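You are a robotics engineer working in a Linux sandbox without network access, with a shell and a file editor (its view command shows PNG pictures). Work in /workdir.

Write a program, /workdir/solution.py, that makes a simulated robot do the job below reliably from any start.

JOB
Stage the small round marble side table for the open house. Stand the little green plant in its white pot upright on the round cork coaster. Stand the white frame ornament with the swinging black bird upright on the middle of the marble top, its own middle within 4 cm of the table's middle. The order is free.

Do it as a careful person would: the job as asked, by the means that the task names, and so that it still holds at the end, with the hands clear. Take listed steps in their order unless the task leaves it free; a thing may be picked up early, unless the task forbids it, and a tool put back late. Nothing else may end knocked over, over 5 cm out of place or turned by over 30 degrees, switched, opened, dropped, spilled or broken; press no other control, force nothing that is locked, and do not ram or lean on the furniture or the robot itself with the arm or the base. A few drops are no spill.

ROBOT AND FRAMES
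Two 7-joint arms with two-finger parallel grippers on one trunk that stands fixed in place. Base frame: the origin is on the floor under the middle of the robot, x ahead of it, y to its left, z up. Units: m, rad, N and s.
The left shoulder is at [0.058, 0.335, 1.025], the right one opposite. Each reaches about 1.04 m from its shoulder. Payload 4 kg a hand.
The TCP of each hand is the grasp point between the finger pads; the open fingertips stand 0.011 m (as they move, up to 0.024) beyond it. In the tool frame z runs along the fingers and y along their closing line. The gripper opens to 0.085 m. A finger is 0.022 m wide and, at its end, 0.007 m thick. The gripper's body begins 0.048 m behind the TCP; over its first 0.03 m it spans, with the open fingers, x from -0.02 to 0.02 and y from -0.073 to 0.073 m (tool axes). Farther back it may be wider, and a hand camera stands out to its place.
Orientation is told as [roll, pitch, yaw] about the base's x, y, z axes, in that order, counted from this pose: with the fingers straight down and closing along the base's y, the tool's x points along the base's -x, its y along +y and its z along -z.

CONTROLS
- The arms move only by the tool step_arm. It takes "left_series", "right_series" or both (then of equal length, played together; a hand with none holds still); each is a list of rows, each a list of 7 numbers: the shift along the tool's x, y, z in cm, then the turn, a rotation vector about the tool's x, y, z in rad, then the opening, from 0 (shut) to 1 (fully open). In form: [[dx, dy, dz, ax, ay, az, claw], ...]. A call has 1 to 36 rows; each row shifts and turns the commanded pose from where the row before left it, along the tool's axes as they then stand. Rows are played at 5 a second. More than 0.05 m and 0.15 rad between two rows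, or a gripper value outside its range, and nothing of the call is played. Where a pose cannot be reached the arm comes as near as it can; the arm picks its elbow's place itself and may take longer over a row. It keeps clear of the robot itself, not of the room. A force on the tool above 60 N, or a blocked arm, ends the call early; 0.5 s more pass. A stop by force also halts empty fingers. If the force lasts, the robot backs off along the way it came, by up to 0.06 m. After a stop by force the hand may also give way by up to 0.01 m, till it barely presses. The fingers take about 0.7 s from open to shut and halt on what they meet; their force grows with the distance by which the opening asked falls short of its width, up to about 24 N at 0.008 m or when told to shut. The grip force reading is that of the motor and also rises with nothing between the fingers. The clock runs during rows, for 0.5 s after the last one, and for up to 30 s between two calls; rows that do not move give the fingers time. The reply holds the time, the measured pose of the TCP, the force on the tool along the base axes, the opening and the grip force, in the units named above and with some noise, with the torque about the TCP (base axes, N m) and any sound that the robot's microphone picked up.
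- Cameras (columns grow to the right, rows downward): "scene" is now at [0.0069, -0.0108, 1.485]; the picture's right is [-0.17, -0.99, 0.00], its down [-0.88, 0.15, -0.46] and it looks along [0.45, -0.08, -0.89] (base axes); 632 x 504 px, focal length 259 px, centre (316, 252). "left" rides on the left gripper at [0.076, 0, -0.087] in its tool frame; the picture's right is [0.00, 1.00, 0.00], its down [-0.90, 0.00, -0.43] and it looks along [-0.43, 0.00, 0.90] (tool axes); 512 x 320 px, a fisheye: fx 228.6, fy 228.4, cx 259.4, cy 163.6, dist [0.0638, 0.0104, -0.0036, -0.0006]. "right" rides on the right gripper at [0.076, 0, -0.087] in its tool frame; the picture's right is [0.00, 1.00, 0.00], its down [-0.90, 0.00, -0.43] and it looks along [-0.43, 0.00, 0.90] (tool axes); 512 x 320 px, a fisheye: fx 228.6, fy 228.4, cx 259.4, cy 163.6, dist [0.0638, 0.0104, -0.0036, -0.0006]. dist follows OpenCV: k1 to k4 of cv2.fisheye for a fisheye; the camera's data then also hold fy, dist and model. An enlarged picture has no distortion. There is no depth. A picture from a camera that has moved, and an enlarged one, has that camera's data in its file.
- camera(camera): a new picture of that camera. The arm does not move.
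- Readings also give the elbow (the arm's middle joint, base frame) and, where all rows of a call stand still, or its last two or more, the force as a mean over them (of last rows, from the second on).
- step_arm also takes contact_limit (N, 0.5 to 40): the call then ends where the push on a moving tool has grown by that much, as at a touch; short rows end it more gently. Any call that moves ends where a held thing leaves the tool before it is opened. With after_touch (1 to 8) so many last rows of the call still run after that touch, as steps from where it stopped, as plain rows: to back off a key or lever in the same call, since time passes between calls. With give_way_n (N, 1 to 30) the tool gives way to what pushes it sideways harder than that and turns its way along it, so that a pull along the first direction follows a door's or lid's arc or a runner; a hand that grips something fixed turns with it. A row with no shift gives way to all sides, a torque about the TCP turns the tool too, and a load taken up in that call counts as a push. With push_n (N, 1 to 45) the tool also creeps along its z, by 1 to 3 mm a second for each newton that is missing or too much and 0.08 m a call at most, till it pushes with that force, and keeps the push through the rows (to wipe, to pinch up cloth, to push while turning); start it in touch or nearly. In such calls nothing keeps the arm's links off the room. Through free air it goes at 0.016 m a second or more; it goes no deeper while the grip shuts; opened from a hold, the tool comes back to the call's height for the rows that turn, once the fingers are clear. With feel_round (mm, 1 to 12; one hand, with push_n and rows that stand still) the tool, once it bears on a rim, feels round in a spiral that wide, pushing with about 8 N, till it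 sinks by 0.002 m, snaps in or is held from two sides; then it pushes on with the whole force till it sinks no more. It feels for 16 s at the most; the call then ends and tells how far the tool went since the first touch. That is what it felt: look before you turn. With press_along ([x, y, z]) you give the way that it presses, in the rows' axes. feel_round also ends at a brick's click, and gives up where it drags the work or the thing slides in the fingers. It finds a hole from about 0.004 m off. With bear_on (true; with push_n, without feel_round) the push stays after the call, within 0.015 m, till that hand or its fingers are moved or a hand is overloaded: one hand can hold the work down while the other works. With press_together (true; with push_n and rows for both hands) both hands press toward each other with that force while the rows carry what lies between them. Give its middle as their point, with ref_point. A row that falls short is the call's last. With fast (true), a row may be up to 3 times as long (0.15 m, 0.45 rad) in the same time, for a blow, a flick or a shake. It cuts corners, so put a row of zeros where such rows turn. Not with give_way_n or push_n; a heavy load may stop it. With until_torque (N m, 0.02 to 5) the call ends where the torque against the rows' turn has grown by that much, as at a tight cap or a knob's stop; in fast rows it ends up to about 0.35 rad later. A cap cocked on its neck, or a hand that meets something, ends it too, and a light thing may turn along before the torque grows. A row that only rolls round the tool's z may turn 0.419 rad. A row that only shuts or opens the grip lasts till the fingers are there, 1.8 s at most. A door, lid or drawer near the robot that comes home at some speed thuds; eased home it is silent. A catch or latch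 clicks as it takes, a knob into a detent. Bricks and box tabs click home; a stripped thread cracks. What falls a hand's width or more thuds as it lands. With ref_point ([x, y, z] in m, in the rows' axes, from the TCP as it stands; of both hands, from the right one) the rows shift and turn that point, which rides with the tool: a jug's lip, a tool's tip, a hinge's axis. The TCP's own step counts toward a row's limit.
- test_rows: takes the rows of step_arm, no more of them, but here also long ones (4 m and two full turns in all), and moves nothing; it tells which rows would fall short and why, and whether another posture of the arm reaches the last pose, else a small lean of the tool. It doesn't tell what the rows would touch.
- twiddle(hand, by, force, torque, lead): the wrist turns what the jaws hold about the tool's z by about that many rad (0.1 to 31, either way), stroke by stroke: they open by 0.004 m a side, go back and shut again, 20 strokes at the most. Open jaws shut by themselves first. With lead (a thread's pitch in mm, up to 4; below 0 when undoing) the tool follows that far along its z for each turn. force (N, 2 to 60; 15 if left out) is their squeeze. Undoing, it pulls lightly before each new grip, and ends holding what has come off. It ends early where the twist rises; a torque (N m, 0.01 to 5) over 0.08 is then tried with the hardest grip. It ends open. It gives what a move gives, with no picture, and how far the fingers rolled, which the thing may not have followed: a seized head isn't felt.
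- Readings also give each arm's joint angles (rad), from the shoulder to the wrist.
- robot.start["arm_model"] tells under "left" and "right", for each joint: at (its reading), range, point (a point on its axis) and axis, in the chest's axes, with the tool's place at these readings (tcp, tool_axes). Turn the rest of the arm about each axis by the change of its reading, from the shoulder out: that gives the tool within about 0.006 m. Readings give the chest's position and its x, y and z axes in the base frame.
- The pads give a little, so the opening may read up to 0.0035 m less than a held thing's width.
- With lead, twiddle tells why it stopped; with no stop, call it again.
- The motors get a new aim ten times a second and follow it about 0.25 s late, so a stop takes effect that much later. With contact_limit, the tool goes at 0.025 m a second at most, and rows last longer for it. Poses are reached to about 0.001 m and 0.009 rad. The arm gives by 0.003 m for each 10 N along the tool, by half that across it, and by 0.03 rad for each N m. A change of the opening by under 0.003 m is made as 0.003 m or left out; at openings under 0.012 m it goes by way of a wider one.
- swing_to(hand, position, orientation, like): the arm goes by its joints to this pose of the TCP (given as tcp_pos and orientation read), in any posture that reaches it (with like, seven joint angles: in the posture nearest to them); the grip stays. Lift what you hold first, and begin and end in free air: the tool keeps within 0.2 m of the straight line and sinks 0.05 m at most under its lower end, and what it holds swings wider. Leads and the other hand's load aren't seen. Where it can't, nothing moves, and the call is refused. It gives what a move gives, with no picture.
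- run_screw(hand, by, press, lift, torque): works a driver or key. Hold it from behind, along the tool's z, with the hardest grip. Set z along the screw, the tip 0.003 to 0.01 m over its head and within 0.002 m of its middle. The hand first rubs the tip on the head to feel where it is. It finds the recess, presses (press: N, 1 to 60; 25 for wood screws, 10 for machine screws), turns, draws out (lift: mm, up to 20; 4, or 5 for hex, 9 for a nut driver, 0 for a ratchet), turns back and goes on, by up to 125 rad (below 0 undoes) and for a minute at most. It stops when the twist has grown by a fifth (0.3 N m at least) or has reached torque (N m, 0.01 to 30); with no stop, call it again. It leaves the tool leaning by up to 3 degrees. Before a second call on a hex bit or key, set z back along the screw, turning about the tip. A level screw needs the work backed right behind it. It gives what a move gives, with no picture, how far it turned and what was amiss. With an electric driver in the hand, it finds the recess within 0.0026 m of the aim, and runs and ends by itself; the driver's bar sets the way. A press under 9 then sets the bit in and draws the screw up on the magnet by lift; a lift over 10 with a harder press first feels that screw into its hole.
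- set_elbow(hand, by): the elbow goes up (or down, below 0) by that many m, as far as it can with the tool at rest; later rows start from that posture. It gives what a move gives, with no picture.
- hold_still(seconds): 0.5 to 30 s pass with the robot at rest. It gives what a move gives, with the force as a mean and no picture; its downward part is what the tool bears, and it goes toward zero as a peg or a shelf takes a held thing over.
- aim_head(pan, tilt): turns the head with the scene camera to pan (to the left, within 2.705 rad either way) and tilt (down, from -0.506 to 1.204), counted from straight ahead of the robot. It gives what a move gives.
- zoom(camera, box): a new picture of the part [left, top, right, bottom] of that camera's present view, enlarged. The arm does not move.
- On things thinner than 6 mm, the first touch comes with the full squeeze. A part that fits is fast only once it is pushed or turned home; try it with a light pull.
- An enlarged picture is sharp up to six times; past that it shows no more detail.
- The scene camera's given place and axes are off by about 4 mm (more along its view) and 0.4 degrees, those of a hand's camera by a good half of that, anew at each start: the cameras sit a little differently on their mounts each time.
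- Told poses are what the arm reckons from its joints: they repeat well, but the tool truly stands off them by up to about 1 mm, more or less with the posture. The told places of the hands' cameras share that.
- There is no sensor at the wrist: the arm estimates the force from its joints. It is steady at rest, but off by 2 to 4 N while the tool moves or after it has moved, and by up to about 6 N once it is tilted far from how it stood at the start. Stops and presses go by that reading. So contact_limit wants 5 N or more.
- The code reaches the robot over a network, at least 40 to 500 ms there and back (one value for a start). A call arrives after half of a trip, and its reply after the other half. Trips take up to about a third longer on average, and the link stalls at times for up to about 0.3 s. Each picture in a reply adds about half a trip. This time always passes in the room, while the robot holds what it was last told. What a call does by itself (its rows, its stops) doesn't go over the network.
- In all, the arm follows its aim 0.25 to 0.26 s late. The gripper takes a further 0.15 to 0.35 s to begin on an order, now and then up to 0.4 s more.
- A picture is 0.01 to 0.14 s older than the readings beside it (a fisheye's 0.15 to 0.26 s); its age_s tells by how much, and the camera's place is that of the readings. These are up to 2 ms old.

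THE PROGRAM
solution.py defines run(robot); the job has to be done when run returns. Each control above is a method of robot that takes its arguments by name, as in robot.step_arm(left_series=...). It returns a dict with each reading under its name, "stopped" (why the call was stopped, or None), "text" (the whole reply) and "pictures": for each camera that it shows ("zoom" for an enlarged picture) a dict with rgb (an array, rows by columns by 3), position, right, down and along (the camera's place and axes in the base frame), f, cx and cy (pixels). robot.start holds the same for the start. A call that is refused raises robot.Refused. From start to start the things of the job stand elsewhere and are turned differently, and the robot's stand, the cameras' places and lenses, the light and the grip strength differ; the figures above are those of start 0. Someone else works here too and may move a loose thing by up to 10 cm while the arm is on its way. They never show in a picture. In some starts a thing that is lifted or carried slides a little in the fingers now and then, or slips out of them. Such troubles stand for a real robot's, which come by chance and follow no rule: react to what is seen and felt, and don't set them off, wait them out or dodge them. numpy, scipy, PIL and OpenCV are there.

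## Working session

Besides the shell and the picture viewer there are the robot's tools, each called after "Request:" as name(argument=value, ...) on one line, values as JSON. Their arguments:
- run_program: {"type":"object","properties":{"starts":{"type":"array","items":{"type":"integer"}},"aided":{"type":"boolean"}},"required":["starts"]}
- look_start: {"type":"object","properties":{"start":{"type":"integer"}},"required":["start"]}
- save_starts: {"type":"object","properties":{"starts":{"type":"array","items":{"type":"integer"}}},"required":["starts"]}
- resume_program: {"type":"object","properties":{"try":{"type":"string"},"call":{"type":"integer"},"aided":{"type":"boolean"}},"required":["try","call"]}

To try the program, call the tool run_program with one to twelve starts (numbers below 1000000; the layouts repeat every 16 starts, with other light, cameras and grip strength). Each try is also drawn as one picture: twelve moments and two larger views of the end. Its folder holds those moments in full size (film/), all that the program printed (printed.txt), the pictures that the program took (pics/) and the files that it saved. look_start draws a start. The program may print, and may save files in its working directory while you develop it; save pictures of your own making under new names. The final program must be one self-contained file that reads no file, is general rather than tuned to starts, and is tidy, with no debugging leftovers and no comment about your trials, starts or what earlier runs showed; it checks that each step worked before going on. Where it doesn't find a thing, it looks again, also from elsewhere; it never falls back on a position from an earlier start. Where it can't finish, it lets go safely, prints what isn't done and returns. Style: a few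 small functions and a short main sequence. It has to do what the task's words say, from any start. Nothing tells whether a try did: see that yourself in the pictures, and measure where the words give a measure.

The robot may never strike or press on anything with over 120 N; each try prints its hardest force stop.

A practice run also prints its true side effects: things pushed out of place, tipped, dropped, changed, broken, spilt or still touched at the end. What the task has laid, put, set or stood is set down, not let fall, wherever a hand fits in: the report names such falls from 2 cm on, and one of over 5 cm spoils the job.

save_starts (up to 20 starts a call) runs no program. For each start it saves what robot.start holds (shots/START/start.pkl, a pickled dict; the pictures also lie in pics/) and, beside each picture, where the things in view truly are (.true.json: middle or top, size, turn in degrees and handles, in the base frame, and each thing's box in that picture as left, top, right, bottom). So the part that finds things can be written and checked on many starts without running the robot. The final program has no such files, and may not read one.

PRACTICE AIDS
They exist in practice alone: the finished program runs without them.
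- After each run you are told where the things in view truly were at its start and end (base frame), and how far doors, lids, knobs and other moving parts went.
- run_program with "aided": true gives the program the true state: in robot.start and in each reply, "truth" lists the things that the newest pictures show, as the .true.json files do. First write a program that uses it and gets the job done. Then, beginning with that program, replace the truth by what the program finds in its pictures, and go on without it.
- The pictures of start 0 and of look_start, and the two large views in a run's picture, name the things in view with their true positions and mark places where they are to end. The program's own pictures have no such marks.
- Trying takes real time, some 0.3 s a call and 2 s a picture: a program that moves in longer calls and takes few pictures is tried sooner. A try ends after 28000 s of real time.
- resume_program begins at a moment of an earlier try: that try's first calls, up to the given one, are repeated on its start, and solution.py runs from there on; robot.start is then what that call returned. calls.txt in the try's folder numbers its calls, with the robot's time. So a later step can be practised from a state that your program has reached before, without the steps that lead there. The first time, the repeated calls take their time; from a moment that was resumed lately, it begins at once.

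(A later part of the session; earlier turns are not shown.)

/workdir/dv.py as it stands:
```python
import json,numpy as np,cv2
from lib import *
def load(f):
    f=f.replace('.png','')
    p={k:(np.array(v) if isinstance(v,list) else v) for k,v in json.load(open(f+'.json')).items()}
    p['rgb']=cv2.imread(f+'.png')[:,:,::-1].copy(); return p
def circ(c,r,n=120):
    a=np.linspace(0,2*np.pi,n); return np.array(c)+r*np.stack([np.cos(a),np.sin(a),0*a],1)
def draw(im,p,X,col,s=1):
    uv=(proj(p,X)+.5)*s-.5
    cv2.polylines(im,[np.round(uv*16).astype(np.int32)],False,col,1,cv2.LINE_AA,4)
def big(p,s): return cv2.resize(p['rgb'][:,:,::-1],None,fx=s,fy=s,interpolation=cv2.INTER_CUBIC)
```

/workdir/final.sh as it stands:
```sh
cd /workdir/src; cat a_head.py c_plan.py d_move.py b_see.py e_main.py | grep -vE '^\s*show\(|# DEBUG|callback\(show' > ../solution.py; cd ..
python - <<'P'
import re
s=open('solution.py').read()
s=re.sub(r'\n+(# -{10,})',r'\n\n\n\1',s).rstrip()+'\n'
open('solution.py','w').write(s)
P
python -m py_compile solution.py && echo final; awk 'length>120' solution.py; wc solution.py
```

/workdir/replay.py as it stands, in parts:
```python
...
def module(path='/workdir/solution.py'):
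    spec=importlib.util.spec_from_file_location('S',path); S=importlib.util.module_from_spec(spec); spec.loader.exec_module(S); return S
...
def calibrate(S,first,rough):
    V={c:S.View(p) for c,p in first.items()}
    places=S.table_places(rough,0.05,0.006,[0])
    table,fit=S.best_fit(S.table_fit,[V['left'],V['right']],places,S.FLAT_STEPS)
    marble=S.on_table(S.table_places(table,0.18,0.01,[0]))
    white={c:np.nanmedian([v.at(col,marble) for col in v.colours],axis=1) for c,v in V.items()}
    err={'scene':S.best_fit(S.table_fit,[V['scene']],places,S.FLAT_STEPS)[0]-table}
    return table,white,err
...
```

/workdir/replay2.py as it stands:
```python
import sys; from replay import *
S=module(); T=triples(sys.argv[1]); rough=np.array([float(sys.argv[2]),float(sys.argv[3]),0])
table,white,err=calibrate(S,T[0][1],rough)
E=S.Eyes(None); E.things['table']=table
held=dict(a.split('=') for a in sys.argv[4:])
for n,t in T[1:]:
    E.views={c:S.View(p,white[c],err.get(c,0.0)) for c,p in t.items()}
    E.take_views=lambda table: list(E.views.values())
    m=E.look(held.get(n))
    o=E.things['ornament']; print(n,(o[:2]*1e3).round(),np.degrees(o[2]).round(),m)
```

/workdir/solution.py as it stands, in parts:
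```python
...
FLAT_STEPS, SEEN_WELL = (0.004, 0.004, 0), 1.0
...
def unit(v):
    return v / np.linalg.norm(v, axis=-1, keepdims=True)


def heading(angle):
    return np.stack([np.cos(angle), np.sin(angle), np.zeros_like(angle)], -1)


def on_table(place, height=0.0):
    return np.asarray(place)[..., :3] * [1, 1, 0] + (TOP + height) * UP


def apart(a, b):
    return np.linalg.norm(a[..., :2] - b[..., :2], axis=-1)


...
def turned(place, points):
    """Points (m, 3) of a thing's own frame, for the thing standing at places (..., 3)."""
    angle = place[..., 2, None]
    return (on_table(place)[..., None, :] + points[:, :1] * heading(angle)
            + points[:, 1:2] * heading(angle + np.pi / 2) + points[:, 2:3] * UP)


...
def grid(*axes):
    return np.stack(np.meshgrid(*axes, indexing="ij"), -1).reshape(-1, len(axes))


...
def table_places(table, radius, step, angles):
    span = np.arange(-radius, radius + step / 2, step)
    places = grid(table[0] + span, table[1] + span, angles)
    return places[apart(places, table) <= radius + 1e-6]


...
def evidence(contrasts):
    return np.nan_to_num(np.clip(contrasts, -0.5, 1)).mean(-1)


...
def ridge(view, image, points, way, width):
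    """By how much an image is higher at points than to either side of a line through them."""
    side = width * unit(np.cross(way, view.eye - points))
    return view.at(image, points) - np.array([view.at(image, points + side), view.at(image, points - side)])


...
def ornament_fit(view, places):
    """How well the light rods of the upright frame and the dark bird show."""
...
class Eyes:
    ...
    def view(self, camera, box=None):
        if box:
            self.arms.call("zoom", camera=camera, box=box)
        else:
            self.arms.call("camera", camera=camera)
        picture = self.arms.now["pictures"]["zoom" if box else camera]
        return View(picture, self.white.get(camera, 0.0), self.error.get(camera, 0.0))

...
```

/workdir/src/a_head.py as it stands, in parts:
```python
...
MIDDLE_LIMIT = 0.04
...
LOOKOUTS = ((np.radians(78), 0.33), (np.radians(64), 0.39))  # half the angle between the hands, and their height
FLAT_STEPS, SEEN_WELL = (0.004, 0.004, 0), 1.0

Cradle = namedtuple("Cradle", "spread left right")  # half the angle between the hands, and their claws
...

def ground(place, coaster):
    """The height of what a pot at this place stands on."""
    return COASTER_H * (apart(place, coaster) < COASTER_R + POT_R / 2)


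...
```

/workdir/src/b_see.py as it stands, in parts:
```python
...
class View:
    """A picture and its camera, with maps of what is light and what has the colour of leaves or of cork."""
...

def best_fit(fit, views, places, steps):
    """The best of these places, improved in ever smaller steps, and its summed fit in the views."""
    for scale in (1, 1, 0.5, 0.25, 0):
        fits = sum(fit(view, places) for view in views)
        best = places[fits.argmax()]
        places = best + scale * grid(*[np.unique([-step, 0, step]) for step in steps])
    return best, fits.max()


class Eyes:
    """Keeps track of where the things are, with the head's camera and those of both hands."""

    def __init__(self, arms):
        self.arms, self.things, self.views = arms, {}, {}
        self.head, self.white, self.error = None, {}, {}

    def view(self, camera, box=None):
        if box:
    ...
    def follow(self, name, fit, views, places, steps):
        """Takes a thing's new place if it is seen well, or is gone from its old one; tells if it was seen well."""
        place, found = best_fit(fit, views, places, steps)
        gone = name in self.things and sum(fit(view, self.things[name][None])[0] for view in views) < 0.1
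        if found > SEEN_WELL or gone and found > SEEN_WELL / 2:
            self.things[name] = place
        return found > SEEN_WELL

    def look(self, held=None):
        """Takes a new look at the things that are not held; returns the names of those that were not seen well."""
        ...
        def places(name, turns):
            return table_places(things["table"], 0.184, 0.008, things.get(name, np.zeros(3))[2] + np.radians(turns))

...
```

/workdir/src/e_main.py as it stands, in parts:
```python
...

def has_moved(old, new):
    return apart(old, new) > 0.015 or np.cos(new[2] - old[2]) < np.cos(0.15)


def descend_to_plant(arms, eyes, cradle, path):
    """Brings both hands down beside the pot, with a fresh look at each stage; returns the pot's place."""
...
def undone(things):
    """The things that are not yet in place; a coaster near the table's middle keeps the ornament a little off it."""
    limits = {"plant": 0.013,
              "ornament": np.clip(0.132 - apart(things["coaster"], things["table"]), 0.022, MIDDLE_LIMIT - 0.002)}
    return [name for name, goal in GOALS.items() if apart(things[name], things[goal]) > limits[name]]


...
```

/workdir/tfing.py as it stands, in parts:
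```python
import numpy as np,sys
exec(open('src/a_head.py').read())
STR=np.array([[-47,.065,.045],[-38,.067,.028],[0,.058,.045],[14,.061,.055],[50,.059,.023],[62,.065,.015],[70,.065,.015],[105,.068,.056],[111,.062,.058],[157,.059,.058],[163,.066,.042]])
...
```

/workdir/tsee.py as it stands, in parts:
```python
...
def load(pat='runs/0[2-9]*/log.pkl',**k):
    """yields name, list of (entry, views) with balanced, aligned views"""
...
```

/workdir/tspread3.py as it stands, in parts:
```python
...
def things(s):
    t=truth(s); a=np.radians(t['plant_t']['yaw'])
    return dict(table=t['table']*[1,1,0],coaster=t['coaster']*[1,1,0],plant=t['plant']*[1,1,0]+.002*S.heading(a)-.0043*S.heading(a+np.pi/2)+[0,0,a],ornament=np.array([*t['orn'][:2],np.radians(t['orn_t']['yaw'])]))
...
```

```bash
cd /workdir; cp solution.py sol_041.py; python - <<'P'
p='src/b_see.py'
s=open(p).read()
old=s[s.index('def best_fit('):s.index('class Eyes:')]
new='''def best_fit(fit, views, places, steps):
    """Improves the better ones of these places in ever smaller steps; gives the best and its summed fit."""
    def fits_of(places):
        return sum(fit(view, places.reshape(-1, 3)) for view in views).reshape(places.shape[:-1])

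    best = places[np.argsort(-fits_of(places))[:40]]
    for scale in (1, 1, 0.5, 0.25):
        near = best[:, None] + scale * grid(*[np.unique([-step, 0, step]) for step in steps])
        fits = fits_of(near)
        best = near[np.arange(len(near)), fits.argmax(1)]
    return best[fits.max(1).argmax()], fits.max()


'''
s=s.replace(old,new)
old=s[s.index('        place, found = best_fit(fit, views, places, steps)'):s.index('        if found > SEEN_WELL or gone')]
new='''        known = [self.things[name]] if name in self.things else []
        place, found = best_fit(fit, views, np.vstack([places, *known]), steps)
        gone = known and sum(fit(view, np.array(known))[0] for view in views) < 0.1
'''
s=s.replace(old,new)
open(p,'w').write(s)
P
sh final.sh
cat > evlog.py <<'P'
import sys,glob,pickle,numpy as np,time
from replay import module,calibrate
from multiprocessing import Pool
S=module(sys.argv[1])
def one(f):
    L=pickle.load(open(f,'rb')); out=[]
    if not L or L[0]['tag']!='find_table' or 'table' not in L[0]['truth']: return out
    tr=L[0]['truth']['table']
    table,white,err=calibrate(S,L[0]['views'],tr+[.005,-.004,0])
    E=S.Eyes(None); E.things['table']=table
    for i,r in enumerate(L[1:],1):
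        if r['tag']!='look' or len(r['views'])<3: continue
        E.views={c:S.View(p,white[c],err.get(c,0.0)) for c,p in r['views'].items()}
        E.take_views=lambda table: list(E.views.values())
        m=E.look(r['held'])
        high=min(r['poses'][h][0][2] for h in S.HANDS)>.85 and max(abs(r['poses'][h][1][2,2]) for h in S.HANDS)<.55
        out.append(dict(f=f,i=i,held=r['held'],miss=m,survey=high,est={k:v.copy() for k,v in E.things.items()},truth={k:r['truth'].get(k) for k in ('table','coaster','plant','ornament')}))
    return out
if __name__=='__main__':
    fs=sorted(glob.glob('runs/03[1-49]*/log.pkl'))
    with Pool(2) as P: R=sum(P.map(one,fs,1),[])
    pickle.dump(R,open(sys.argv[2],'wb')); print(len(fs),len(R))
P
(time OMP_NUM_THREADS=1 python evlog.py sol_041.py ev_old.pkl; OMP_NUM_THREADS=1 python evlog.py solution.py ev_new.pkl) > ev.txt 2>&1; cat ev.txt
```

```text
final
  934  5098 42506 solution.py
Still running in the background as job /tmp/bash_jobs.1000/d0de212532c4 (pid 8127).
```

```bash
cd /workdir; cat ev.txt; ls -la ev_*; ps aux | grep evlog | head; free -g
```

```text
agent     8366  0.0  0.0   4320  2632 ?        S    03:48   0:00 grep evlog
               total        used        free      shared  buff/cache   available
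Mem:               3           1           2           0           0           2
Swap:              0           0           0ls: cannot access 'ev_*': No such file or directory
```

```bash
cd /workdir; sleep 500; cat ev.txt; ls -la ev_*
```

```text
44 1149

real	20m59.516s
user	38m55.459s
sys	1m48.057s
-rw-r--r-- 1 agent agent 642934 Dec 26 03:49 ev_old.pkl
```

```bash
cd /workdir; cat > evst.py <<'P'
import sys,pickle,numpy as np
for f in sys.argv[1:]:
    R=pickle.load(open(f,'rb')); print('==',f)
    for n,m in (('table',0),('coaster',0),('plant',0),('ornament',180)):
        for tag,sel in (('survey',lambda r:r['survey']),('other',lambda r:not r['survey'])):
            rs=[r for r in R if sel(r) and r['held']!=n and n in r['est'] and n not in r['miss'] and r['truth'][n] is not None]
            d=np.array([r['est'][n]-r['truth'][n] for r in rs]); e=np.hypot(d[:,0],d[:,1])*1e3
            a=(np.degrees(d[:,2])+90)%180-90 if m else 0*e
            bad=(e>9)|(abs(a)>6); ok=~bad
            print(n,tag,len(rs),'mean',(d[ok,:2].mean(0)*1e3).round(1),'sd',(d[ok,:2].std(0)*1e3).round(1),'bad',bad.sum(),'missing',sum(n in r['miss'] for r in R if sel(r)))
            if n in('ornament',) or tag=='survey':
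                for r,x,y,b in zip(rs,e,a,bad):
                    if b: print('    ',r['f'][5:-8],r['i'],r['held'],round(x),round(y))
P
sleep 240; ls ev_*; python evst.py ev_*.pkl
```

```text
ev_old.pkl
== ev_old.pkl
table survey 198 mean [-0.9  0.7] sd [1.8 2. ] bad 0 missing 0
table other 951 mean [-0.9  0.7] sd [1.8 2. ] bad 0 missing 0
coaster survey 100 mean [0.1 0.1] sd [1.9 1.7] bad 0 missing 98
coaster other 329 mean [0.6 0.1] sd [1.7 1.6] bad 0 missing 622
plant survey 198 mean [-0.5 -0.5] sd [2.7 2.7] bad 1 missing 0
     031_start0 17 None 13 0
plant other 601 mean [-0.7 -0.3] sd [2.5 2.3] bad 5 missing 80
ornament survey 198 mean [-3.2 -0.7] sd [1.7 2.4] bad 0 missing 0
ornament other 546 mean [-3.4 -0.9] sd [2.2 2.2] bad 17 missing 344
     032_start98 14 None 10 5
     032_start98 16 None 8 6
     033_start112 21 None 10 1
     033_start112 22 None 10 1
     033_start112 27 None 10 1
     033_start112 28 None 10 1
     033_start112 32 None 10 1
     033_start112 33 None 9 1
     033_start112 57 None 9 1
     033_start112 58 None 9 1
     033_start112 71 None 9 1
     033_start112 74 None 14 2
     033_start112 82 None 10 1
     033_start112 83 None 9 1
     033_start115 13 None 14 0
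     034_start112 15 None 12 1
     039_start131 6 None 9 0
```

```bash
cd /workdir; cat > bias.py <<'P'
import glob,pickle,numpy as np
from replay import module,calibrate
S=module('solution.py'); from numpy import linspace
D=[]
for f in sorted(glob.glob('runs/03[1-49]*/log.pkl')):
    L=pickle.load(open(f,'rb'))
    if not L or L[0]['tag']!='find_table' or 'table' not in L[0]['truth']: continue
    table,white,err=calibrate(S,L[0]['views'],L[0]['truth']['table']+[.005,-.004,0])
    for r in (L[1],L[-1]):
        V={c:S.View(p,white[c],err.get(c,0.0)) for c,p in r['views'].items()}; o=r['truth']['ornament']
        row={}
        for c,v in V.items():
            zs=np.arange(.238,.264,.0005)
            sc=[np.mean([S.evidence(S.ridge(v,v.light,S.turned(o,S.grid(linspace(-.06,.06,7),[0],[z])),S.heading(o[2:]),w).min(0)/.3) for w in (.008,.013)]) for z in zs]
            sc=np.array(sc); w=np.maximum(sc-sc.max()*.8,0)
            # sensitivity: how side-on the bar is
            row[c]=((zs*w).sum()/w.sum() if w.sum()>0 else np.nan, abs(np.cross(S.unit((v.eye-S.on_table(o))*[1,1,0]),S.heading(o[2]))[2]), sc.max())
        D.append(row)
        def part(which):
            def fit(view,places):
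                posts=S.turned(places,S.grid([-S.POST,S.POST],[0],linspace(.03,S.BAR_H-.02,7)))
                bar=S.turned(places,S.grid(linspace(-.06,.06,7),[0],[S.BAR_H]))
                sets={'p':((posts,S.UP),),'pb':((posts,S.UP),(bar,S.heading(places[:,2:])))}[which]
                return S.evidence(np.concatenate([S.ridge(view,view.light,p,way,w).min(0)/.3 for p,way in sets for w in (.008,.013)],1))
            return fit
        pl=o+S.grid(linspace(-.008,.008,9),linspace(-.008,.008,9),[-.03,0,.03])
        for k in ('p','pb'):
            row[k]=S.best_fit(part(k),list(V.values()),pl,(.002,.002,.02))[0]-o
            row[k+'h']=S.best_fit(part(k),[V['left'],V['right']],pl,(.002,.002,.02))[0]-o
        row['all']=S.best_fit(S.ornament_fit,list(V.values()),pl,(.002,.002,.02))[0]-o
for c in ('scene','left','right'):
    a=np.array([r[c] for r in D]); m=(a[:,1]>.6)&(a[:,2]>.4); print(c,m.sum(),np.nanmedian(a[m,0]).round(4),np.nanstd(a[m,0]).round(4))
for k in ('p','ph','pb','pbh','all'):
    a=np.array([r[k] for r in D])[:,:2]*1e3; print(k,a.mean(0).round(1),a.std(0).round(1))
P
OMP_NUM_THREADS=1 python bias.py; ls ev_*; python evst.py ev_new.pkl
```

```text
scene 61 0.2504 0.0033
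left 38 0.2499 0.0022
right 28 0.2503 0.0019
p [-2.9 -0.4] [1.7 2.5]
ph [-3.2  0.8] [1.8 5.5]
pb [-3.  -0.4] [1.5 2.5]
pbh [-3.2  0.9] [1.7 4.3]
all [-2.9 -0.4] [1.8 2.6]
ev_old.pklTraceback (most recent call last):
  File "/workdir/evst.py", line 3, in <module>
    R=pickle.load(open(f,'rb')); print('==',f)
                  ~~~~^^^^^^^^
FileNotFoundError: [Errno 2] No such file or directory: 'ev_new.pkl'
```

```bash
cd /workdir; for i in $(seq 55); do [ -f ev_new.pkl ] && break; sleep 10; done; python evst.py ev_new.pkl
```

```text
== ev_new.pkl
table survey 198 mean [-0.9  0.7] sd [1.8 2. ] bad 0 missing 0
table other 951 mean [-0.9  0.7] sd [1.8 2. ] bad 0 missing 0
coaster survey 100 mean [0.1 0.1] sd [1.9 1.8] bad 0 missing 98
coaster other 330 mean [0.6 0.1] sd [1.8 1.7] bad 0 missing 621
plant survey 198 mean [-0.3 -0.5] sd [2.7 2.6] bad 1 missing 0
     031_start0 17 None 13 0
plant other 601 mean [-0.7 -0.3] sd [2.5 2.3] bad 5 missing 80
ornament survey 198 mean [-3.2 -0.7] sd [1.7 2.5] bad 0 missing 0
ornament other 557 mean [-3.3 -0.9] sd [2.3 2.2] bad 15 missing 333
     031_start0 20 None 10 -2
     032_start107 4 None 56 -40
     033_start112 21 None 10 1
     033_start112 22 None 10 1
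     033_start112 28 None 10 0
     033_start112 57 None 9 0
     033_start112 58 None 9 1
     033_start112 63 None 11 1
     033_start112 71 None 9 1
     033_start112 74 None 14 2
     033_start112 77 None 9 3
     033_start112 82 None 10 1
     033_start112 83 None 9 1
     034_start148 4 None 16 -12
     039_start119 4 None 65 -50
```

```bash
cd /workdir; cat > evorn.py <<'P'
import sys,glob,pickle,numpy as np,time
from replay import module,calibrate
from multiprocessing import Pool
S=module('solution.py'); ST=(0.004,0.004,0.05)
def one(f):
    L=pickle.load(open(f,'rb')); out=[]; rng=np.random.default_rng(0)
    if not L or L[0]['tag']!='find_table' or 'table' not in L[0]['truth']: return out
    table,white,err=calibrate(S,L[0]['views'],L[0]['truth']['table']+[.005,-.004,0])
    for i,r in enumerate(L[1:],1):
        if r['tag']!='look' or len(r['views'])<3 or r['held']=='ornament' or i>30: continue
        V=[S.View(p,white[c],err.get(c,0.0)) for c,p in r['views'].items()]; o=r['truth']['ornament']
        survey=min(r['poses'][h][0][2] for h in S.HANDS)>.85 and max(abs(r['poses'][h][1][2,2]) for h in S.HANDS)<.55
        pt,ft=S.best_fit(S.ornament_fit,V,(o+[-.003,0,0])[None],ST)
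        pl=S.table_places(table,0.184,0.008,rng.uniform(0,.1)+np.radians(range(-90,90,6)))
        pl=pl[(S.apart(pl,o)>.02)|(abs(np.sin(pl[:,2]-o[2]))>.3)]
        pg,fg=S.best_fit(S.ornament_fit,V,pl,ST)
        fake=[S.best_fit(S.ornament_fit,V,(o+d*S.heading(rng.uniform(0,7)))[None],ST) for d in (.03,.04,.06,.08)]
        out.append(dict(f=f,i=i,survey=survey,held=r['held'],ft=ft,et=S.apart(pt,o),fg=fg,eg=S.apart(pg,o),fake=[x[1] for x in fake],per=[[float(S.ornament_fit(v,p[None])[0]) for v in V] for p in (pt,pg)]))
    return out
if __name__=='__main__':
    with Pool(2) as P: R=sum(P.map(one,sorted(glob.glob('runs/03[1-49]*/log.pkl')),1),[])
    pickle.dump(R,open('ev_orn.pkl','wb'))
P
OMP_NUM_THREADS=1 python evorn.py
```

```text
Still running in the background as job /tmp/bash_jobs.1000/3c12235ccd9f (pid 8780).
```

```bash
cd /workdir; for i in $(seq 50); do [ -f ev_orn.pkl ] && break; sleep 10; done; python - <<'P'
import pickle,numpy as np
R=pickle.load(open('ev_orn.pkl','rb')); print(len(R))
for tag,rs in (('survey',[r for r in R if r['survey']]),('other',[r for r in R if not r['survey']])):
    ft=np.array([r['ft'] for r in rs]); far=np.array([r['eg']>.015 for r in rs]); fg=np.array([r['fg'] for r in rs])
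    print(tag,len(rs),'true',np.percentile(ft,[0,1,5,25,50,95]).round(2),'false',np.percentile(fg[far],[5,50,95,99,100]).round(2))
    d=(fg-ft)[far]; print(' false-true',np.sort(d)[-12:].round(2))
    m=far&(fg>.9); print(' where false>.9', sorted([(round(a-b,2),round(a,2)) for a,b in zip(fg[m].tolist(),ft[m].tolist())])[-10:])
    fk=np.array([r['fake'] for r in rs]); w=ft>1
    print(' true-fake',np.percentile((ft[:,None]-fk)[w],[1,5,10,25,50],axis=0).round(2).T)
P
```

```text
949
survey 166 true [1.4  1.43 1.74 1.96 2.08 2.49] false [0.8  0.97 1.2  1.27 1.32]
 false-true [-0.93 -0.9  -0.89 -0.89 -0.88 -0.87 -0.83 -0.81 -0.77 -0.72 -0.68 -0.57]
 where false>.9 [(-0.94, 1.01), (-0.94, 1.03), (-0.9, 1.15), (-0.88, 1.32), (-0.87, 1.09), (-0.83, 1.23), (-0.81, 0.93), (-0.77, 1.24), (-0.68, 1.21), (-0.57, 1.16)]
 true-fake [[1.04 1.24 1.35 1.69 1.98]
 [0.99 1.48 1.64 1.77 2.03]
 [1.42 1.67 1.74 1.94 2.1 ]
 [1.59 1.84 1.96 2.04 2.26]]
other 783 true [0.39 0.48 0.6  0.8  1.18 2.14] false [0.52 0.72 1.14 1.27 1.86]
 false-true [0.14 0.16 0.16 0.16 0.17 0.18 0.19 0.2  0.21 0.23 0.24 0.27]
 where false>.9 [(-0.05, 1.0), (-0.04, 0.98), (-0.03, 1.09), (-0.03, 1.14), (0.0, 1.04), (0.01, 0.92), (0.01, 1.14), (0.07, 0.96), (0.07, 1.24), (0.2, 0.95)]
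 true-fake [[0.41 0.71 0.84 1.12 1.46]
 [0.75 0.86 0.99 1.21 1.54]
 [0.78 1.   1.09 1.31 1.62]
 [0.83 1.   1.11 1.39 1.65]]
```

```bash
cd /workdir; python - <<'P'
p='src/b_see.py'
s=open(p).read()
old=s[s.index('        known = [self.things[name]] if name'):s.index('        if found > SEEN_WELL or gone')]
new='''        place, found = best_fit(fit, views, places, steps)
        gone = False
        if name in self.things:
            old = self.things[name][None]
            gone = sum(fit(view, old)[0] for view in views) < 0.1
            near, found_near = best_fit(fit, views, old, steps)
            if found_near > found - CLEAR_LEAD * has_moved(near, place):
                place, found = near, found_near
'''
s=s.replace(old,new); open(p,'w').write(s)
p='src/e_main.py'
s=open(p).read()
hm='''def has_moved(old, new):
    return apart(old, new) > 0.015 or np.cos(new[2] - old[2]) < np.cos(0.15)


'''
assert hm in s
s=s.replace(hm,'')
assert '0.022, MIDDLE_LIMIT - 0.002)' in s
s=s.replace('0.022, MIDDLE_LIMIT - 0.002)','0.022, MIDDLE_LIMIT - 0.006)')
open(p,'w').write(s)
p='src/a_head.py'
s=open(p).read()
s=s.replace('def ground(place, coaster):',hm+'def ground(place, coaster):')
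s=s.replace('FLAT_STEPS, SEEN_WELL = (0.004, 0.004, 0), 1.0\n','FLAT_STEPS = (0.004, 0.004, 0)\nSEEN_WELL, CLEAR_LEAD = 1.0, 0.35  # summed fits: enough to count, and by how much a new place must beat the old\n')
open(p,'w').write(s)
P
sh final.sh; python replay2.py runs/041_start223 0.585 0.002 114=plant 118=plant 123=plant 128=plant 132=plant 137=plant 141=plant 220=ornament | awk '{printf "%s %s %s %s | ",$1,$2,$3,$4}'; (OMP_NUM_THREADS=1 python evlog.py solution.py ev_new2.pkl > ev.txt 2>&1 &)
```

```text
final
  940  5137 42777 solution.py
016 [680. -64.] 44.0 | 021 [678. -63.] 45.0 | 026 [680. -64.] 44.0 | 031 [680. -64.] 44.0 | 037 [680. -64.] 44.0 | 042 [678. -63.] 45.0 | 047 [681. -64.] 44.0 | 052 [679. -65.] 45.0 | 057 [680. -64.] 45.0 | 062 [680. -64.] 45.0 | 082 [680. -64.] 44.0 | 087 [679. -64.] 46.0 | 092 [679. -65.] 44.0 | 096 [680. -65.] 45.0 | 101 [680. -64.] 45.0 | 106 [680. -64.] 45.0 | 114 [680. -64.] 45.0 | 118 [680. -64.] 45.0 | 123 [680. -64.] 45.0 | 128 [680. -64.] 45.0 | 132 [680. -64.] 45.0 | 137 [680. -64.] 45.0 | 141 [680. -64.] 45.0 | 154 [680. -64.] 44.0 | 161 [677. -64.] 46.0 | 169 [679. -65.] 44.0 | 175 [678. -65.] 45.0 | 183 [679. -65.] 44.0 | 190 [679. -64.] 44.0 | 197 [679. -65.] 44.0 | 204 [679. -64.] 44.0 | 208 [677. -65.] 46.0 | 213 [678. -64.] 46.0 | 220 [678. -64.] 46.0 | 239 [580. 8.] 95.0 | 
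```

```bash
cd /workdir; cat runs/041_start221/printed.txt; awk '{print}' runs/041_start221/calls.txt | grep -v "camera\|zoom" | tr '\n' ';'
```

```text
Looking again: the hands lost their hold on the pot.
Looking again: the hands lost their hold on the pot.
Done: the plant stands on the middle of the coaster.
Done: the ornament stands on the middle of the table.
1 1.3 s aim_head;3 2.5 s step_arm;4 6.0 s swing_to;5 7.2 s step_arm;6 10.8 s swing_to;7 12.2 s step_arm;8 13.3 s aim_head;13 14.6 s step_arm;17 21.6 s step_arm;21 27.9 s step_arm;25 34.6 s step_arm;29 41.0 s step_arm;33 47.1 s step_arm;37 52.4 s step_arm;38 54.6 s step_arm;39 55.7 s step_arm;40 58.0 s step_arm;44 63.4 s step_arm;48 69.2 s step_arm;49 70.9 s step_arm;50 72.1 s step_arm;51 73.7 s step_arm;52 74.9 s step_arm;53 76.6 s step_arm;54 79.2 s step_arm;55 81.4 s step_arm;59 87.8 s step_arm;63 94.2 s step_arm;67 99.9 s step_arm;71 106.2 s step_arm;75 112.1 s step_arm;79 117.0 s step_arm;80 119.2 s step_arm;81 120.4 s step_arm;82 122.1 s step_arm;86 128.0 s step_arm;87 130.0 s step_arm;88 131.7 s step_arm;89 133.6 s step_arm;90 135.8 s step_arm;91 137.0 s step_arm;92 138.8 s step_arm;93 141.3 s step_arm;94 143.3 s step_arm;98 147.4 s step_arm;102 153.3 s step_arm;106 159.8 s step_arm;110 166.0 s step_arm;114 172.3 s step_arm;118 178.0 s step_arm;122 183.1 s step_arm;123 185.7 s step_arm;124 186.9 s step_arm;125 188.7 s step_arm;129 194.1 s step_arm;133 199.6 s step_arm;137 203.9 s step_arm;141 208.3 s step_arm;142 209.5 s step_arm;143 211.0 s step_arm;144 212.4 s step_arm;145 213.6 s step_arm;146 215.5 s step_arm;147 218.0 s step_arm;148 220.4 s step_arm;152 224.9 s step_arm;153 229.6 s swing_to;154 230.8 s step_arm;158 236.4 s step_arm;162 241.6 s step_arm;166 245.3 s step_arm;167 247.4 s step_arm;168 249.2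 s step_arm;169 250.6 s step_arm;173 252.5 s step_arm;174 253.9 s step_arm;175 255.3 s step_arm;176 256.6 s step_arm;177 258.0 s step_arm;178 259.2 s step_arm;179 261.8 s step_arm;180 263.9 s step_arm;181 265.7 s step_arm;182 268.0 s step_arm;
```

View /workdir/runs/041_start221/film.png

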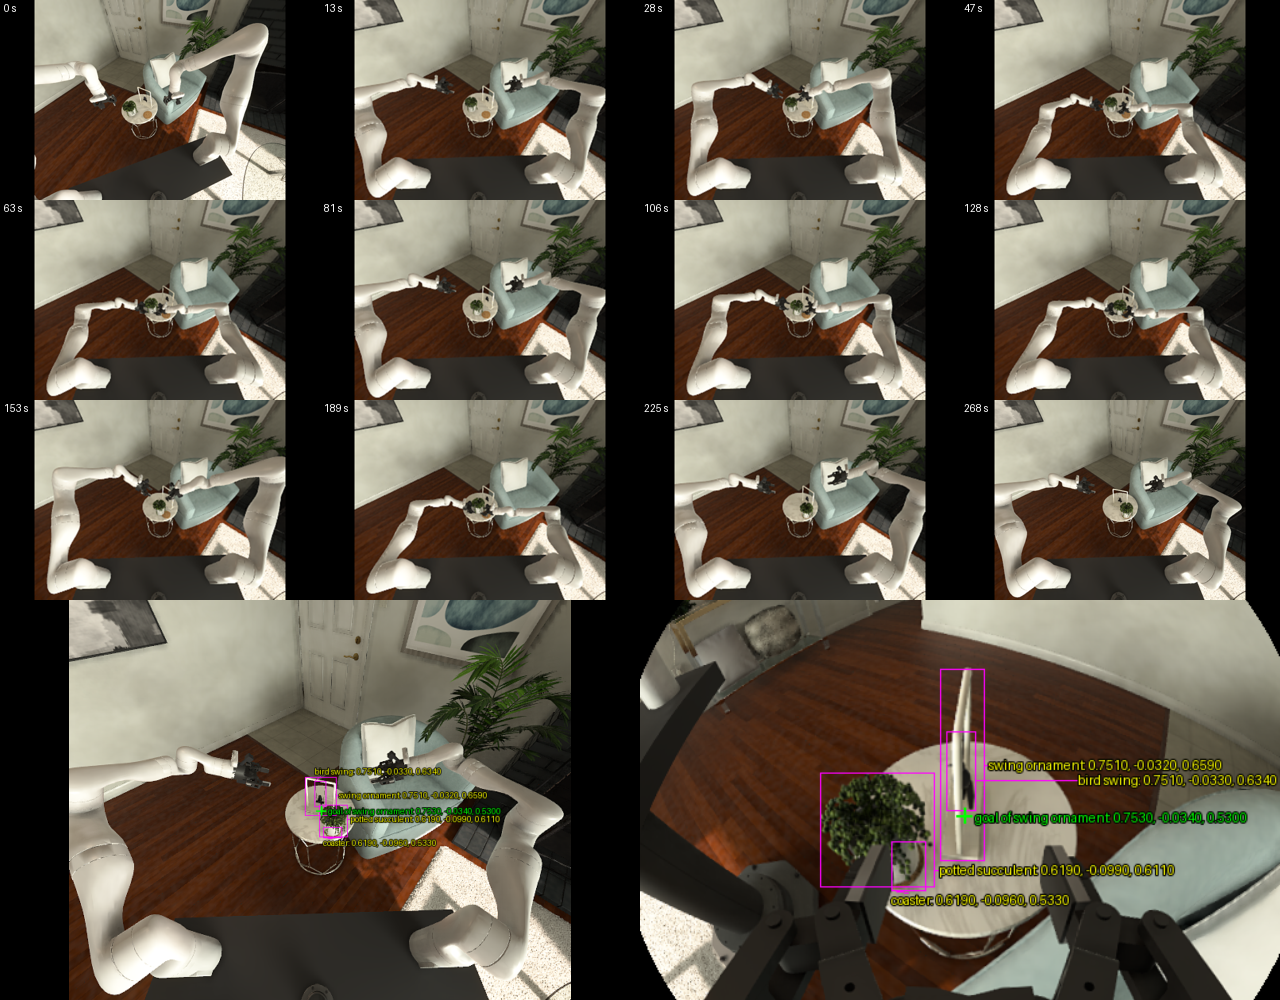

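Request:
run_program(starts=[320,321,322,323,324,325,326,327,328,329,330,331], aided=false)

```text
start 320: the program ran to its end; ended at 300 s after 164 calls; force stops 0; side effects: none; picture: runs/042_start320/film.png
truly, at the start (base frame, m): potted succulent middle [0.486, 0.114, 0.605], turned -45.0 degrees; coaster top [0.527, -0.054, 0.536], turned 35.0 degrees; swing ornament middle [0.637, 0.065, 0.659], turned 46.0 degrees; marble side table top [0.569, -0.006, 0.53], turned -45.0 degrees; coaster middle [0.527, -0.054, 0.533], turned 35.0 degrees; bird swing middle [0.638, 0.064, 0.634], turned to -1.9 degrees (shut -70.0, open 70.0); marble side table middle [0.569, -0.006, 0.265], turned -45.0 degrees
truly, at the end (base frame, m): potted succulent middle [0.53, -0.049, 0.611], turned -38.0 degrees; swing ornament middle [0.588, 0.018, 0.659], turned -38.0 degrees; marble side table top [0.569, -0.006, 0.53], turned -45.0 degrees; bird swing middle [0.589, 0.018, 0.634], turned to -1.7 degrees (shut -70.0, open 70.0); coaster middle [0.528, -0.062, 0.533], turned 33.0 degrees
truly, parts that move: bird swing turns from -70 (shut) to 70 (open) degrees: -1.9 at the start, -1.9 to -0.4 on the way, -1.7 at the end
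Looking again: the things have been moved.
Looking again: the hands lost their hold on the pot.
Done: the plant stands on the middle of the coaster.
Done: the ornament stands on the middle of the table.

start 321: the program ran to its end; ended at 260 s after 171 calls; force stops 0; side effects: none; picture: runs/042_start321/film.png
truly, at the start (base frame, m): potted succulent middle [0.481, 0.133, 0.605], turned -45.0 degrees; coaster top [0.43, -0.048, 0.536], turned -45.0 degrees; swing ornament middle [0.629, -0.092, 0.659], turned -69.0 degrees; marble side table top [0.564, 0.013, 0.53], turned -45.0 degrees; bird swing middle [0.629, -0.092, 0.634], turned to -1.9 degrees (shut -70.0, open 70.0); coaster middle [0.43, -0.048, 0.533], turned -45.0 degrees; marble side table middle [0.564, 0.013, 0.265], turned -45.0 degrees
truly, at the end (base frame, m): potted succulent middle [0.434, -0.041, 0.611], turned -40.0 degrees; swing ornament middle [0.567, 0.01, 0.659], turned -70.0 degrees; marble side table top [0.564, 0.013, 0.53], turned -45.0 degrees; bird swing middle [0.567, 0.009, 0.634], turned to -1.7 degrees (shut -70.0, open 70.0); coaster middle [0.429, -0.048, 0.533], turned -45.0 degrees
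truly, parts that move: bird swing turns from -70 (shut) to 70 (open) degrees: -1.9 at the start, -2.3 to -1.7 on the way, -1.7 at the end
Looking again: the ornament has slid down in the fingers.
Looking again: the ornament has slid down in the fingers.
Done: the plant stands on the middle of the coaster.
Done: the ornament stands on the middle of the table.

start 322: the program ran to its end; ended at 186 s after 114 calls; force stops 0; side effects: none; picture: runs/042_start322/film.png
truly, at the start (base frame, m): potted succulent middle [0.475, 0.115, 0.605], turned 36.0 degrees; coaster top [0.416, -0.049, 0.536], turned -76.0 degrees; swing ornament middle [0.618, -0.075, 0.659], turned -149.0 degrees; marble side table top [0.532, 0.045, 0.53], turned -45.0 degrees; bird swing middle [0.617, -0.074, 0.634], turned to -1.9 degrees (shut -70.0, open 70.0); coaster middle [0.416, -0.049, 0.533], turned -76.0 degrees; marble side table middle [0.532, 0.045, 0.265], turned -45.0 degrees
truly, at the end (base frame, m): potted succulent middle [0.411, -0.043, 0.611], turned 39.0 degrees; swing ornament middle [0.536, 0.049, 0.659], turned 168.0 degrees; marble side table top [0.532, 0.045, 0.53], turned -45.0 degrees; bird swing middle [0.536, 0.049, 0.634], turned to -1.5 degrees (shut -70.0, open 70.0); coaster middle [0.415, -0.049, 0.533], turned -76.0 degrees
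truly, parts that move: bird swing turns from -70 (shut) to 70 (open) degrees: -1.9 at the start, -2.3 to -1.4 on the way, -1.5 at the end
Done: the plant stands on the middle of the coaster.
Done: the ornament stands on the middle of the table.

start 323: the program ran to its end; ended at 189 s after 112 calls; force stops 0; side effects: none; picture: runs/042_start323/film.png
truly, at the start (base frame, m): potted succulent middle [0.718, 0.231, 0.605], turned 155.0 degrees; coaster top [0.659, 0.061, 0.536], turned -45.0 degrees; swing ornament middle [0.878, 0.137, 0.659], turned 36.0 degrees; marble side table top [0.754, 0.172, 0.53], turned -45.0 degrees; coaster middle [0.659, 0.061, 0.533], turned -45.0 degrees
truly, at the end (base frame, m): potted succulent middle [0.655, 0.058, 0.611], turned 156.0 degrees; swing ornament middle [0.756, 0.171, 0.659], turned 0.0 degrees; marble side table top [0.754, 0.172, 0.53], turned -45.0 degrees; bird swing middle [0.757, 0.172, 0.634], turned to -1.1 degrees (shut -70.0, open 70.0); coaster middle [0.658, 0.061, 0.533], turned -45.0 degrees
truly, parts that move: bird swing turns from -70 (shut) to 70 (open) degrees: -1.9 at the start, -2.5 to -1.1 on the way, -1.1 at the end
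Done: the plant stands on the middle of the coaster.
Done: the ornament stands on the middle of the table.

start 324: the program ran to its end; ended at 196 s after 118 calls; force stops 0; side effects: none; picture: runs/042_start324/film.png
truly, at the start (base frame, m): potted succulent middle [0.737, 0.05, 0.605], turned 48.0 degrees; coaster top [0.636, -0.075, 0.536], turned -32.0 degrees; swing ornament middle [0.805, -0.081, 0.659], turned -143.0 degrees; marble side table top [0.681, -0.033, 0.53], turned -45.0 degrees; bird swing middle [0.804, -0.081, 0.634], turned to -1.9 degrees (shut -70.0, open 70.0); coaster middle [0.636, -0.075, 0.533], turned -32.0 degrees
truly, at the end (base frame, m): potted succulent middle [0.634, -0.079, 0.611], turned 55.0 degrees; swing ornament middle [0.701, -0.011, 0.659], turned 144.0 degrees; marble side table top [0.681, -0.033, 0.53], turned -45.0 degrees; bird swing middle [0.7, -0.011, 0.634], turned to -1.4 degrees (shut -70.0, open 70.0); coaster middle [0.635, -0.075, 0.533], turned -32.0 degrees
truly, parts that move: bird swing turns from -70 (shut) to 70 (open) degrees: -1.9 at the start, -2 to -1.1 on the way, -1.4 at the end
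Done: the plant stands on the middle of the coaster.
Done: the ornament stands on the middle of the table.

start 325: the program ran to its end; ended at 224 s after 113 calls; force stops 0; side effects: none; picture: runs/042_start325/film.png
truly, at the start (base frame, m): potted succulent middle [0.665, 0.242, 0.605], turned 128.0 degrees; coaster top [0.567, 0.102, 0.536], turned 68.0 degrees; swing ornament middle [0.782, 0.143, 0.659], turned 41.0 degrees; marble side table top [0.654, 0.142, 0.53], turned -45.0 degrees; coaster middle [0.567, 0.102, 0.533], turned 68.0 degrees; bird swing middle [0.783, 0.143, 0.634], turned to -1.9 degrees (shut -70.0, open 70.0)
truly, at the end (base frame, m): potted succulent middle [0.566, 0.098, 0.611], turned 113.0 degrees; swing ornament middle [0.665, 0.146, 0.659], turned 112.0 degrees; marble side table top [0.654, 0.142, 0.53], turned -45.0 degrees; bird swing middle [0.665, 0.147, 0.634], turned to -1.8 degrees (shut -70.0, open 70.0); coaster middle [0.567, 0.102, 0.533], turned 68.0 degrees
truly, parts that move: bird swing turns from -70 (shut) to 70 (open) degrees: -1.9 at the start, -1.9 to -1.3 on the way, -1.8 at the end
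Done: the plant stands on the middle of the coaster.
Done: the ornament stands on the middle of the table.

start 326: the program ran to its end; ended at 374 s after 216 calls; force stops 0; side effects: none; picture: runs/042_start326/film.png
truly, at the start (base frame, m): potted succulent middle [0.645, 0.264, 0.605], turned -144.0 degrees; coaster top [0.636, 0.03, 0.536], turned 121.0 degrees; swing ornament middle [0.802, 0.157, 0.659], turned 147.0 degrees; marble side table top [0.678, 0.166, 0.53], turned -45.0 degrees; bird swing middle [0.802, 0.158, 0.634], turned to -1.9 degrees (shut -70.0, open 70.0); coaster middle [0.636, 0.03, 0.533], turned 121.0 degrees
truly, at the end (base frame, m): potted succulent middle [0.635, 0.025, 0.611], turned 178.0 degrees; swing ornament middle [0.679, 0.168, 0.659], turned 148.0 degrees; marble side table top [0.678, 0.166, 0.53], turned -45.0 degrees; bird swing middle [0.678, 0.168, 0.634], turned to -1.4 degrees (shut -70.0, open 70.0); coaster middle [0.635, 0.031, 0.533], turned 121.0 degrees
truly, parts that move: bird swing turns from -70 (shut) to 70 (open) degrees: -1.9 at the start, -1.9 to -0.9 on the way, -1.4 at the end
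Looking again: the hold on the pot is not firm.
Looking again: the hands lost their hold on the pot.
Done: the plant stands on the middle of the coaster.
Done: the ornament stands on the middle of the table.

start 327: the program ran to its end; ended at 293 s after 182 calls; force stops 0; side effects: none; picture: runs/042_start327/film.png
truly, at the start (base frame, m): potted succulent middle [0.597, 0.111, 0.605], turned -16.0 degrees; coaster top [0.523, -0.072, 0.536], turned -17.0 degrees; swing ornament middle [0.728, -0.014, 0.659], turned -127.0 degrees; marble side table top [0.605, 0.043, 0.53], turned -45.0 degrees; coaster middle [0.523, -0.072, 0.533], turned -17.0 degrees; bird swing middle [0.727, -0.014, 0.634], turned to -1.9 degrees (shut -70.0, open 70.0); marble side table middle [0.605, 0.043, 0.265], turned -45.0 degrees
truly, at the end (base frame, m): potted succulent middle [0.519, -0.064, 0.611], turned -25.0 degrees; swing ornament middle [0.602, 0.05, 0.659], turned -72.0 degrees; marble side table top [0.605, 0.043, 0.53], turned -45.0 degrees; bird swing middle [0.601, 0.05, 0.634], turned to -1.7 degrees (shut -70.0, open 70.0); coaster middle [0.523, -0.071, 0.533], turned -16.0 degrees
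truly, parts that move: bird swing turns from -70 (shut) to 70 (open) degrees: -1.9 at the start, -3.8 to -1.7 on the way, -1.7 at the end
Looking again: the hands lost their hold on the pot.
Looking again: the hands lost their hold on the pot.
Done: the plant stands on the middle of the coaster.
Done: the ornament stands on the middle of the table.

start 328: the program ran to its end; ended at 201 s after 117 calls; force stops 0; side effects: none; picture: runs/042_start328/film.png
truly, at the start (base frame, m): potted succulent middle [0.447, 0.111, 0.605], turned -45.0 degrees; coaster top [0.494, -0.119, 0.536], turned 122.0 degrees; swing ornament middle [0.624, 0.005, 0.659], turned 54.0 degrees; marble side table top [0.53, -0.009, 0.53], turned -45.0 degrees; bird swing middle [0.625, 0.005, 0.634], turned to -1.9 degrees (shut -70.0, open 70.0); coaster middle [0.494, -0.119, 0.533], turned 122.0 degrees; marble side table middle [0.53, -0.009, 0.265], turned -45.0 degrees
truly, at the end (base frame, m): potted succulent middle [0.497, -0.109, 0.611], turned -56.0 degrees; swing ornament middle [0.53, -0.002, 0.659], turned -6.0 degrees; marble side table top [0.53, -0.009, 0.53], turned -45.0 degrees; bird swing middle [0.531, -0.002, 0.634], turned to -1.4 degrees (shut -70.0, open 70.0); coaster middle [0.493, -0.118, 0.533], turned 122.0 degrees
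truly, parts that move: bird swing turns from -70 (shut) to 70 (open) degrees: -1.9 at the start, -1.9 to -0.3 on the way, -1.4 at the end
Done: the plant stands on the middle of the coaster.
Done: the ornament stands on the middle of the table.

start 329: the program ran to its end; ended at 190 s after 111 calls; force stops 0; side effects: none; picture: runs/042_start329/film.png
truly, at the start (base frame, m): potted succulent middle [0.501, 0.158, 0.605], turned 44.0 degrees; coaster top [0.479, -0.049, 0.536], turned 42.0 degrees; swing ornament middle [0.622, 0.082, 0.659], turned 64.0 degrees; marble side table top [0.579, 0.069, 0.53], turned -45.0 degrees; bird swing middle [0.623, 0.082, 0.634], turned to -1.9 degrees (shut -70.0, open 70.0); coaster middle [0.479, -0.049, 0.533], turned 42.0 degrees; marble side table middle [0.579, 0.069, 0.265], turned -45.0 degrees
truly, at the end (base frame, m): potted succulent middle [0.473, -0.049, 0.611], turned 35.0 degrees; swing ornament middle [0.582, 0.069, 0.659], turned 96.0 degrees; marble side table top [0.579, 0.069, 0.53], turned -45.0 degrees; bird swing middle [0.583, 0.07, 0.634], turned to -1.9 degrees (shut -70.0, open 70.0); coaster middle [0.478, -0.049, 0.533], turned 42.0 degrees
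truly, parts that move: bird swing turns from -70 (shut) to 70 (open) degrees: -1.9 at the start, -1.9 to -0.3 on the way, -1.9 at the end
Done: the plant stands on the middle of the coaster.
Done: the ornament stands on the middle of the table.

start 330: the program ran to its end; ended at 165 s after 106 calls; force stops 0; side effects: none; picture: runs/042_start330/film.png
truly, at the start (base frame, m): potted succulent middle [0.463, 0.038, 0.605], turned -45.0 degrees; coaster top [0.441, -0.168, 0.536], turned -167.0 degrees; swing ornament middle [0.609, -0.088, 0.659], turned -34.0 degrees; marble side table top [0.546, -0.082, 0.53], turned -45.0 degrees; bird swing middle [0.609, -0.089, 0.634], turned to -1.9 degrees (shut -70.0, open 70.0); coaster middle [0.441, -0.168, 0.533], turned -167.0 degrees; marble side table middle [0.546, -0.082, 0.265], turned -45.0 degrees
truly, at the end (base frame, m): potted succulent middle [0.441, -0.162, 0.611], turned -37.0 degrees; swing ornament middle [0.545, -0.087, 0.659], turned -34.0 degrees; marble side table top [0.546, -0.082, 0.53], turned -45.0 degrees; bird swing middle [0.546, -0.087, 0.634], turned to -1.7 degrees (shut -70.0, open 70.0); coaster middle [0.441, -0.168, 0.533], turned -166.0 degrees
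truly, parts that move: bird swing turns from -70 (shut) to 70 (open) degrees: -1.9 at the start, -2.5 to -1.7 on the way, -1.7 at the end
Done: the plant stands on the middle of the coaster.
Done: the ornament stands on the middle of the table.

start 331: the program ran to its end; ended at 169 s after 109 calls; force stops 0; side effects: none; picture: runs/042_start331/film.png
truly, at the start (base frame, m): potted succulent middle [0.562, 0.202, 0.605], turned 73.0 degrees; coaster top [0.479, 0.045, 0.536], turned -45.0 degrees; swing ornament middle [0.653, 0.02, 0.659], turned -138.0 degrees; marble side table top [0.613, 0.105, 0.53], turned -45.0 degrees; bird swing middle [0.652, 0.02, 0.634], turned to -1.9 degrees (shut -70.0, open 70.0); coaster middle [0.479, 0.045, 0.533], turned -45.0 degrees
truly, at the end (base frame, m): potted succulent middle [0.474, 0.043, 0.611], turned 67.0 degrees; swing ornament middle [0.617, 0.111, 0.659], turned -106.0 degrees; marble side table top [0.613, 0.105, 0.53], turned -45.0 degrees; bird swing middle [0.616, 0.111, 0.634], turned to -1.8 degrees (shut -70.0, open 70.0); coaster middle [0.479, 0.045, 0.533], turned -45.0 degrees
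truly, parts that move: bird swing turns from -70 (shut) to 70 (open) degrees: -1.9 at the start, -2.9 to -1.8 on the way, -1.8 at the end
Done: the plant stands on the middle of the coaster.
Done: the ornament stands on the middle of the table.
```

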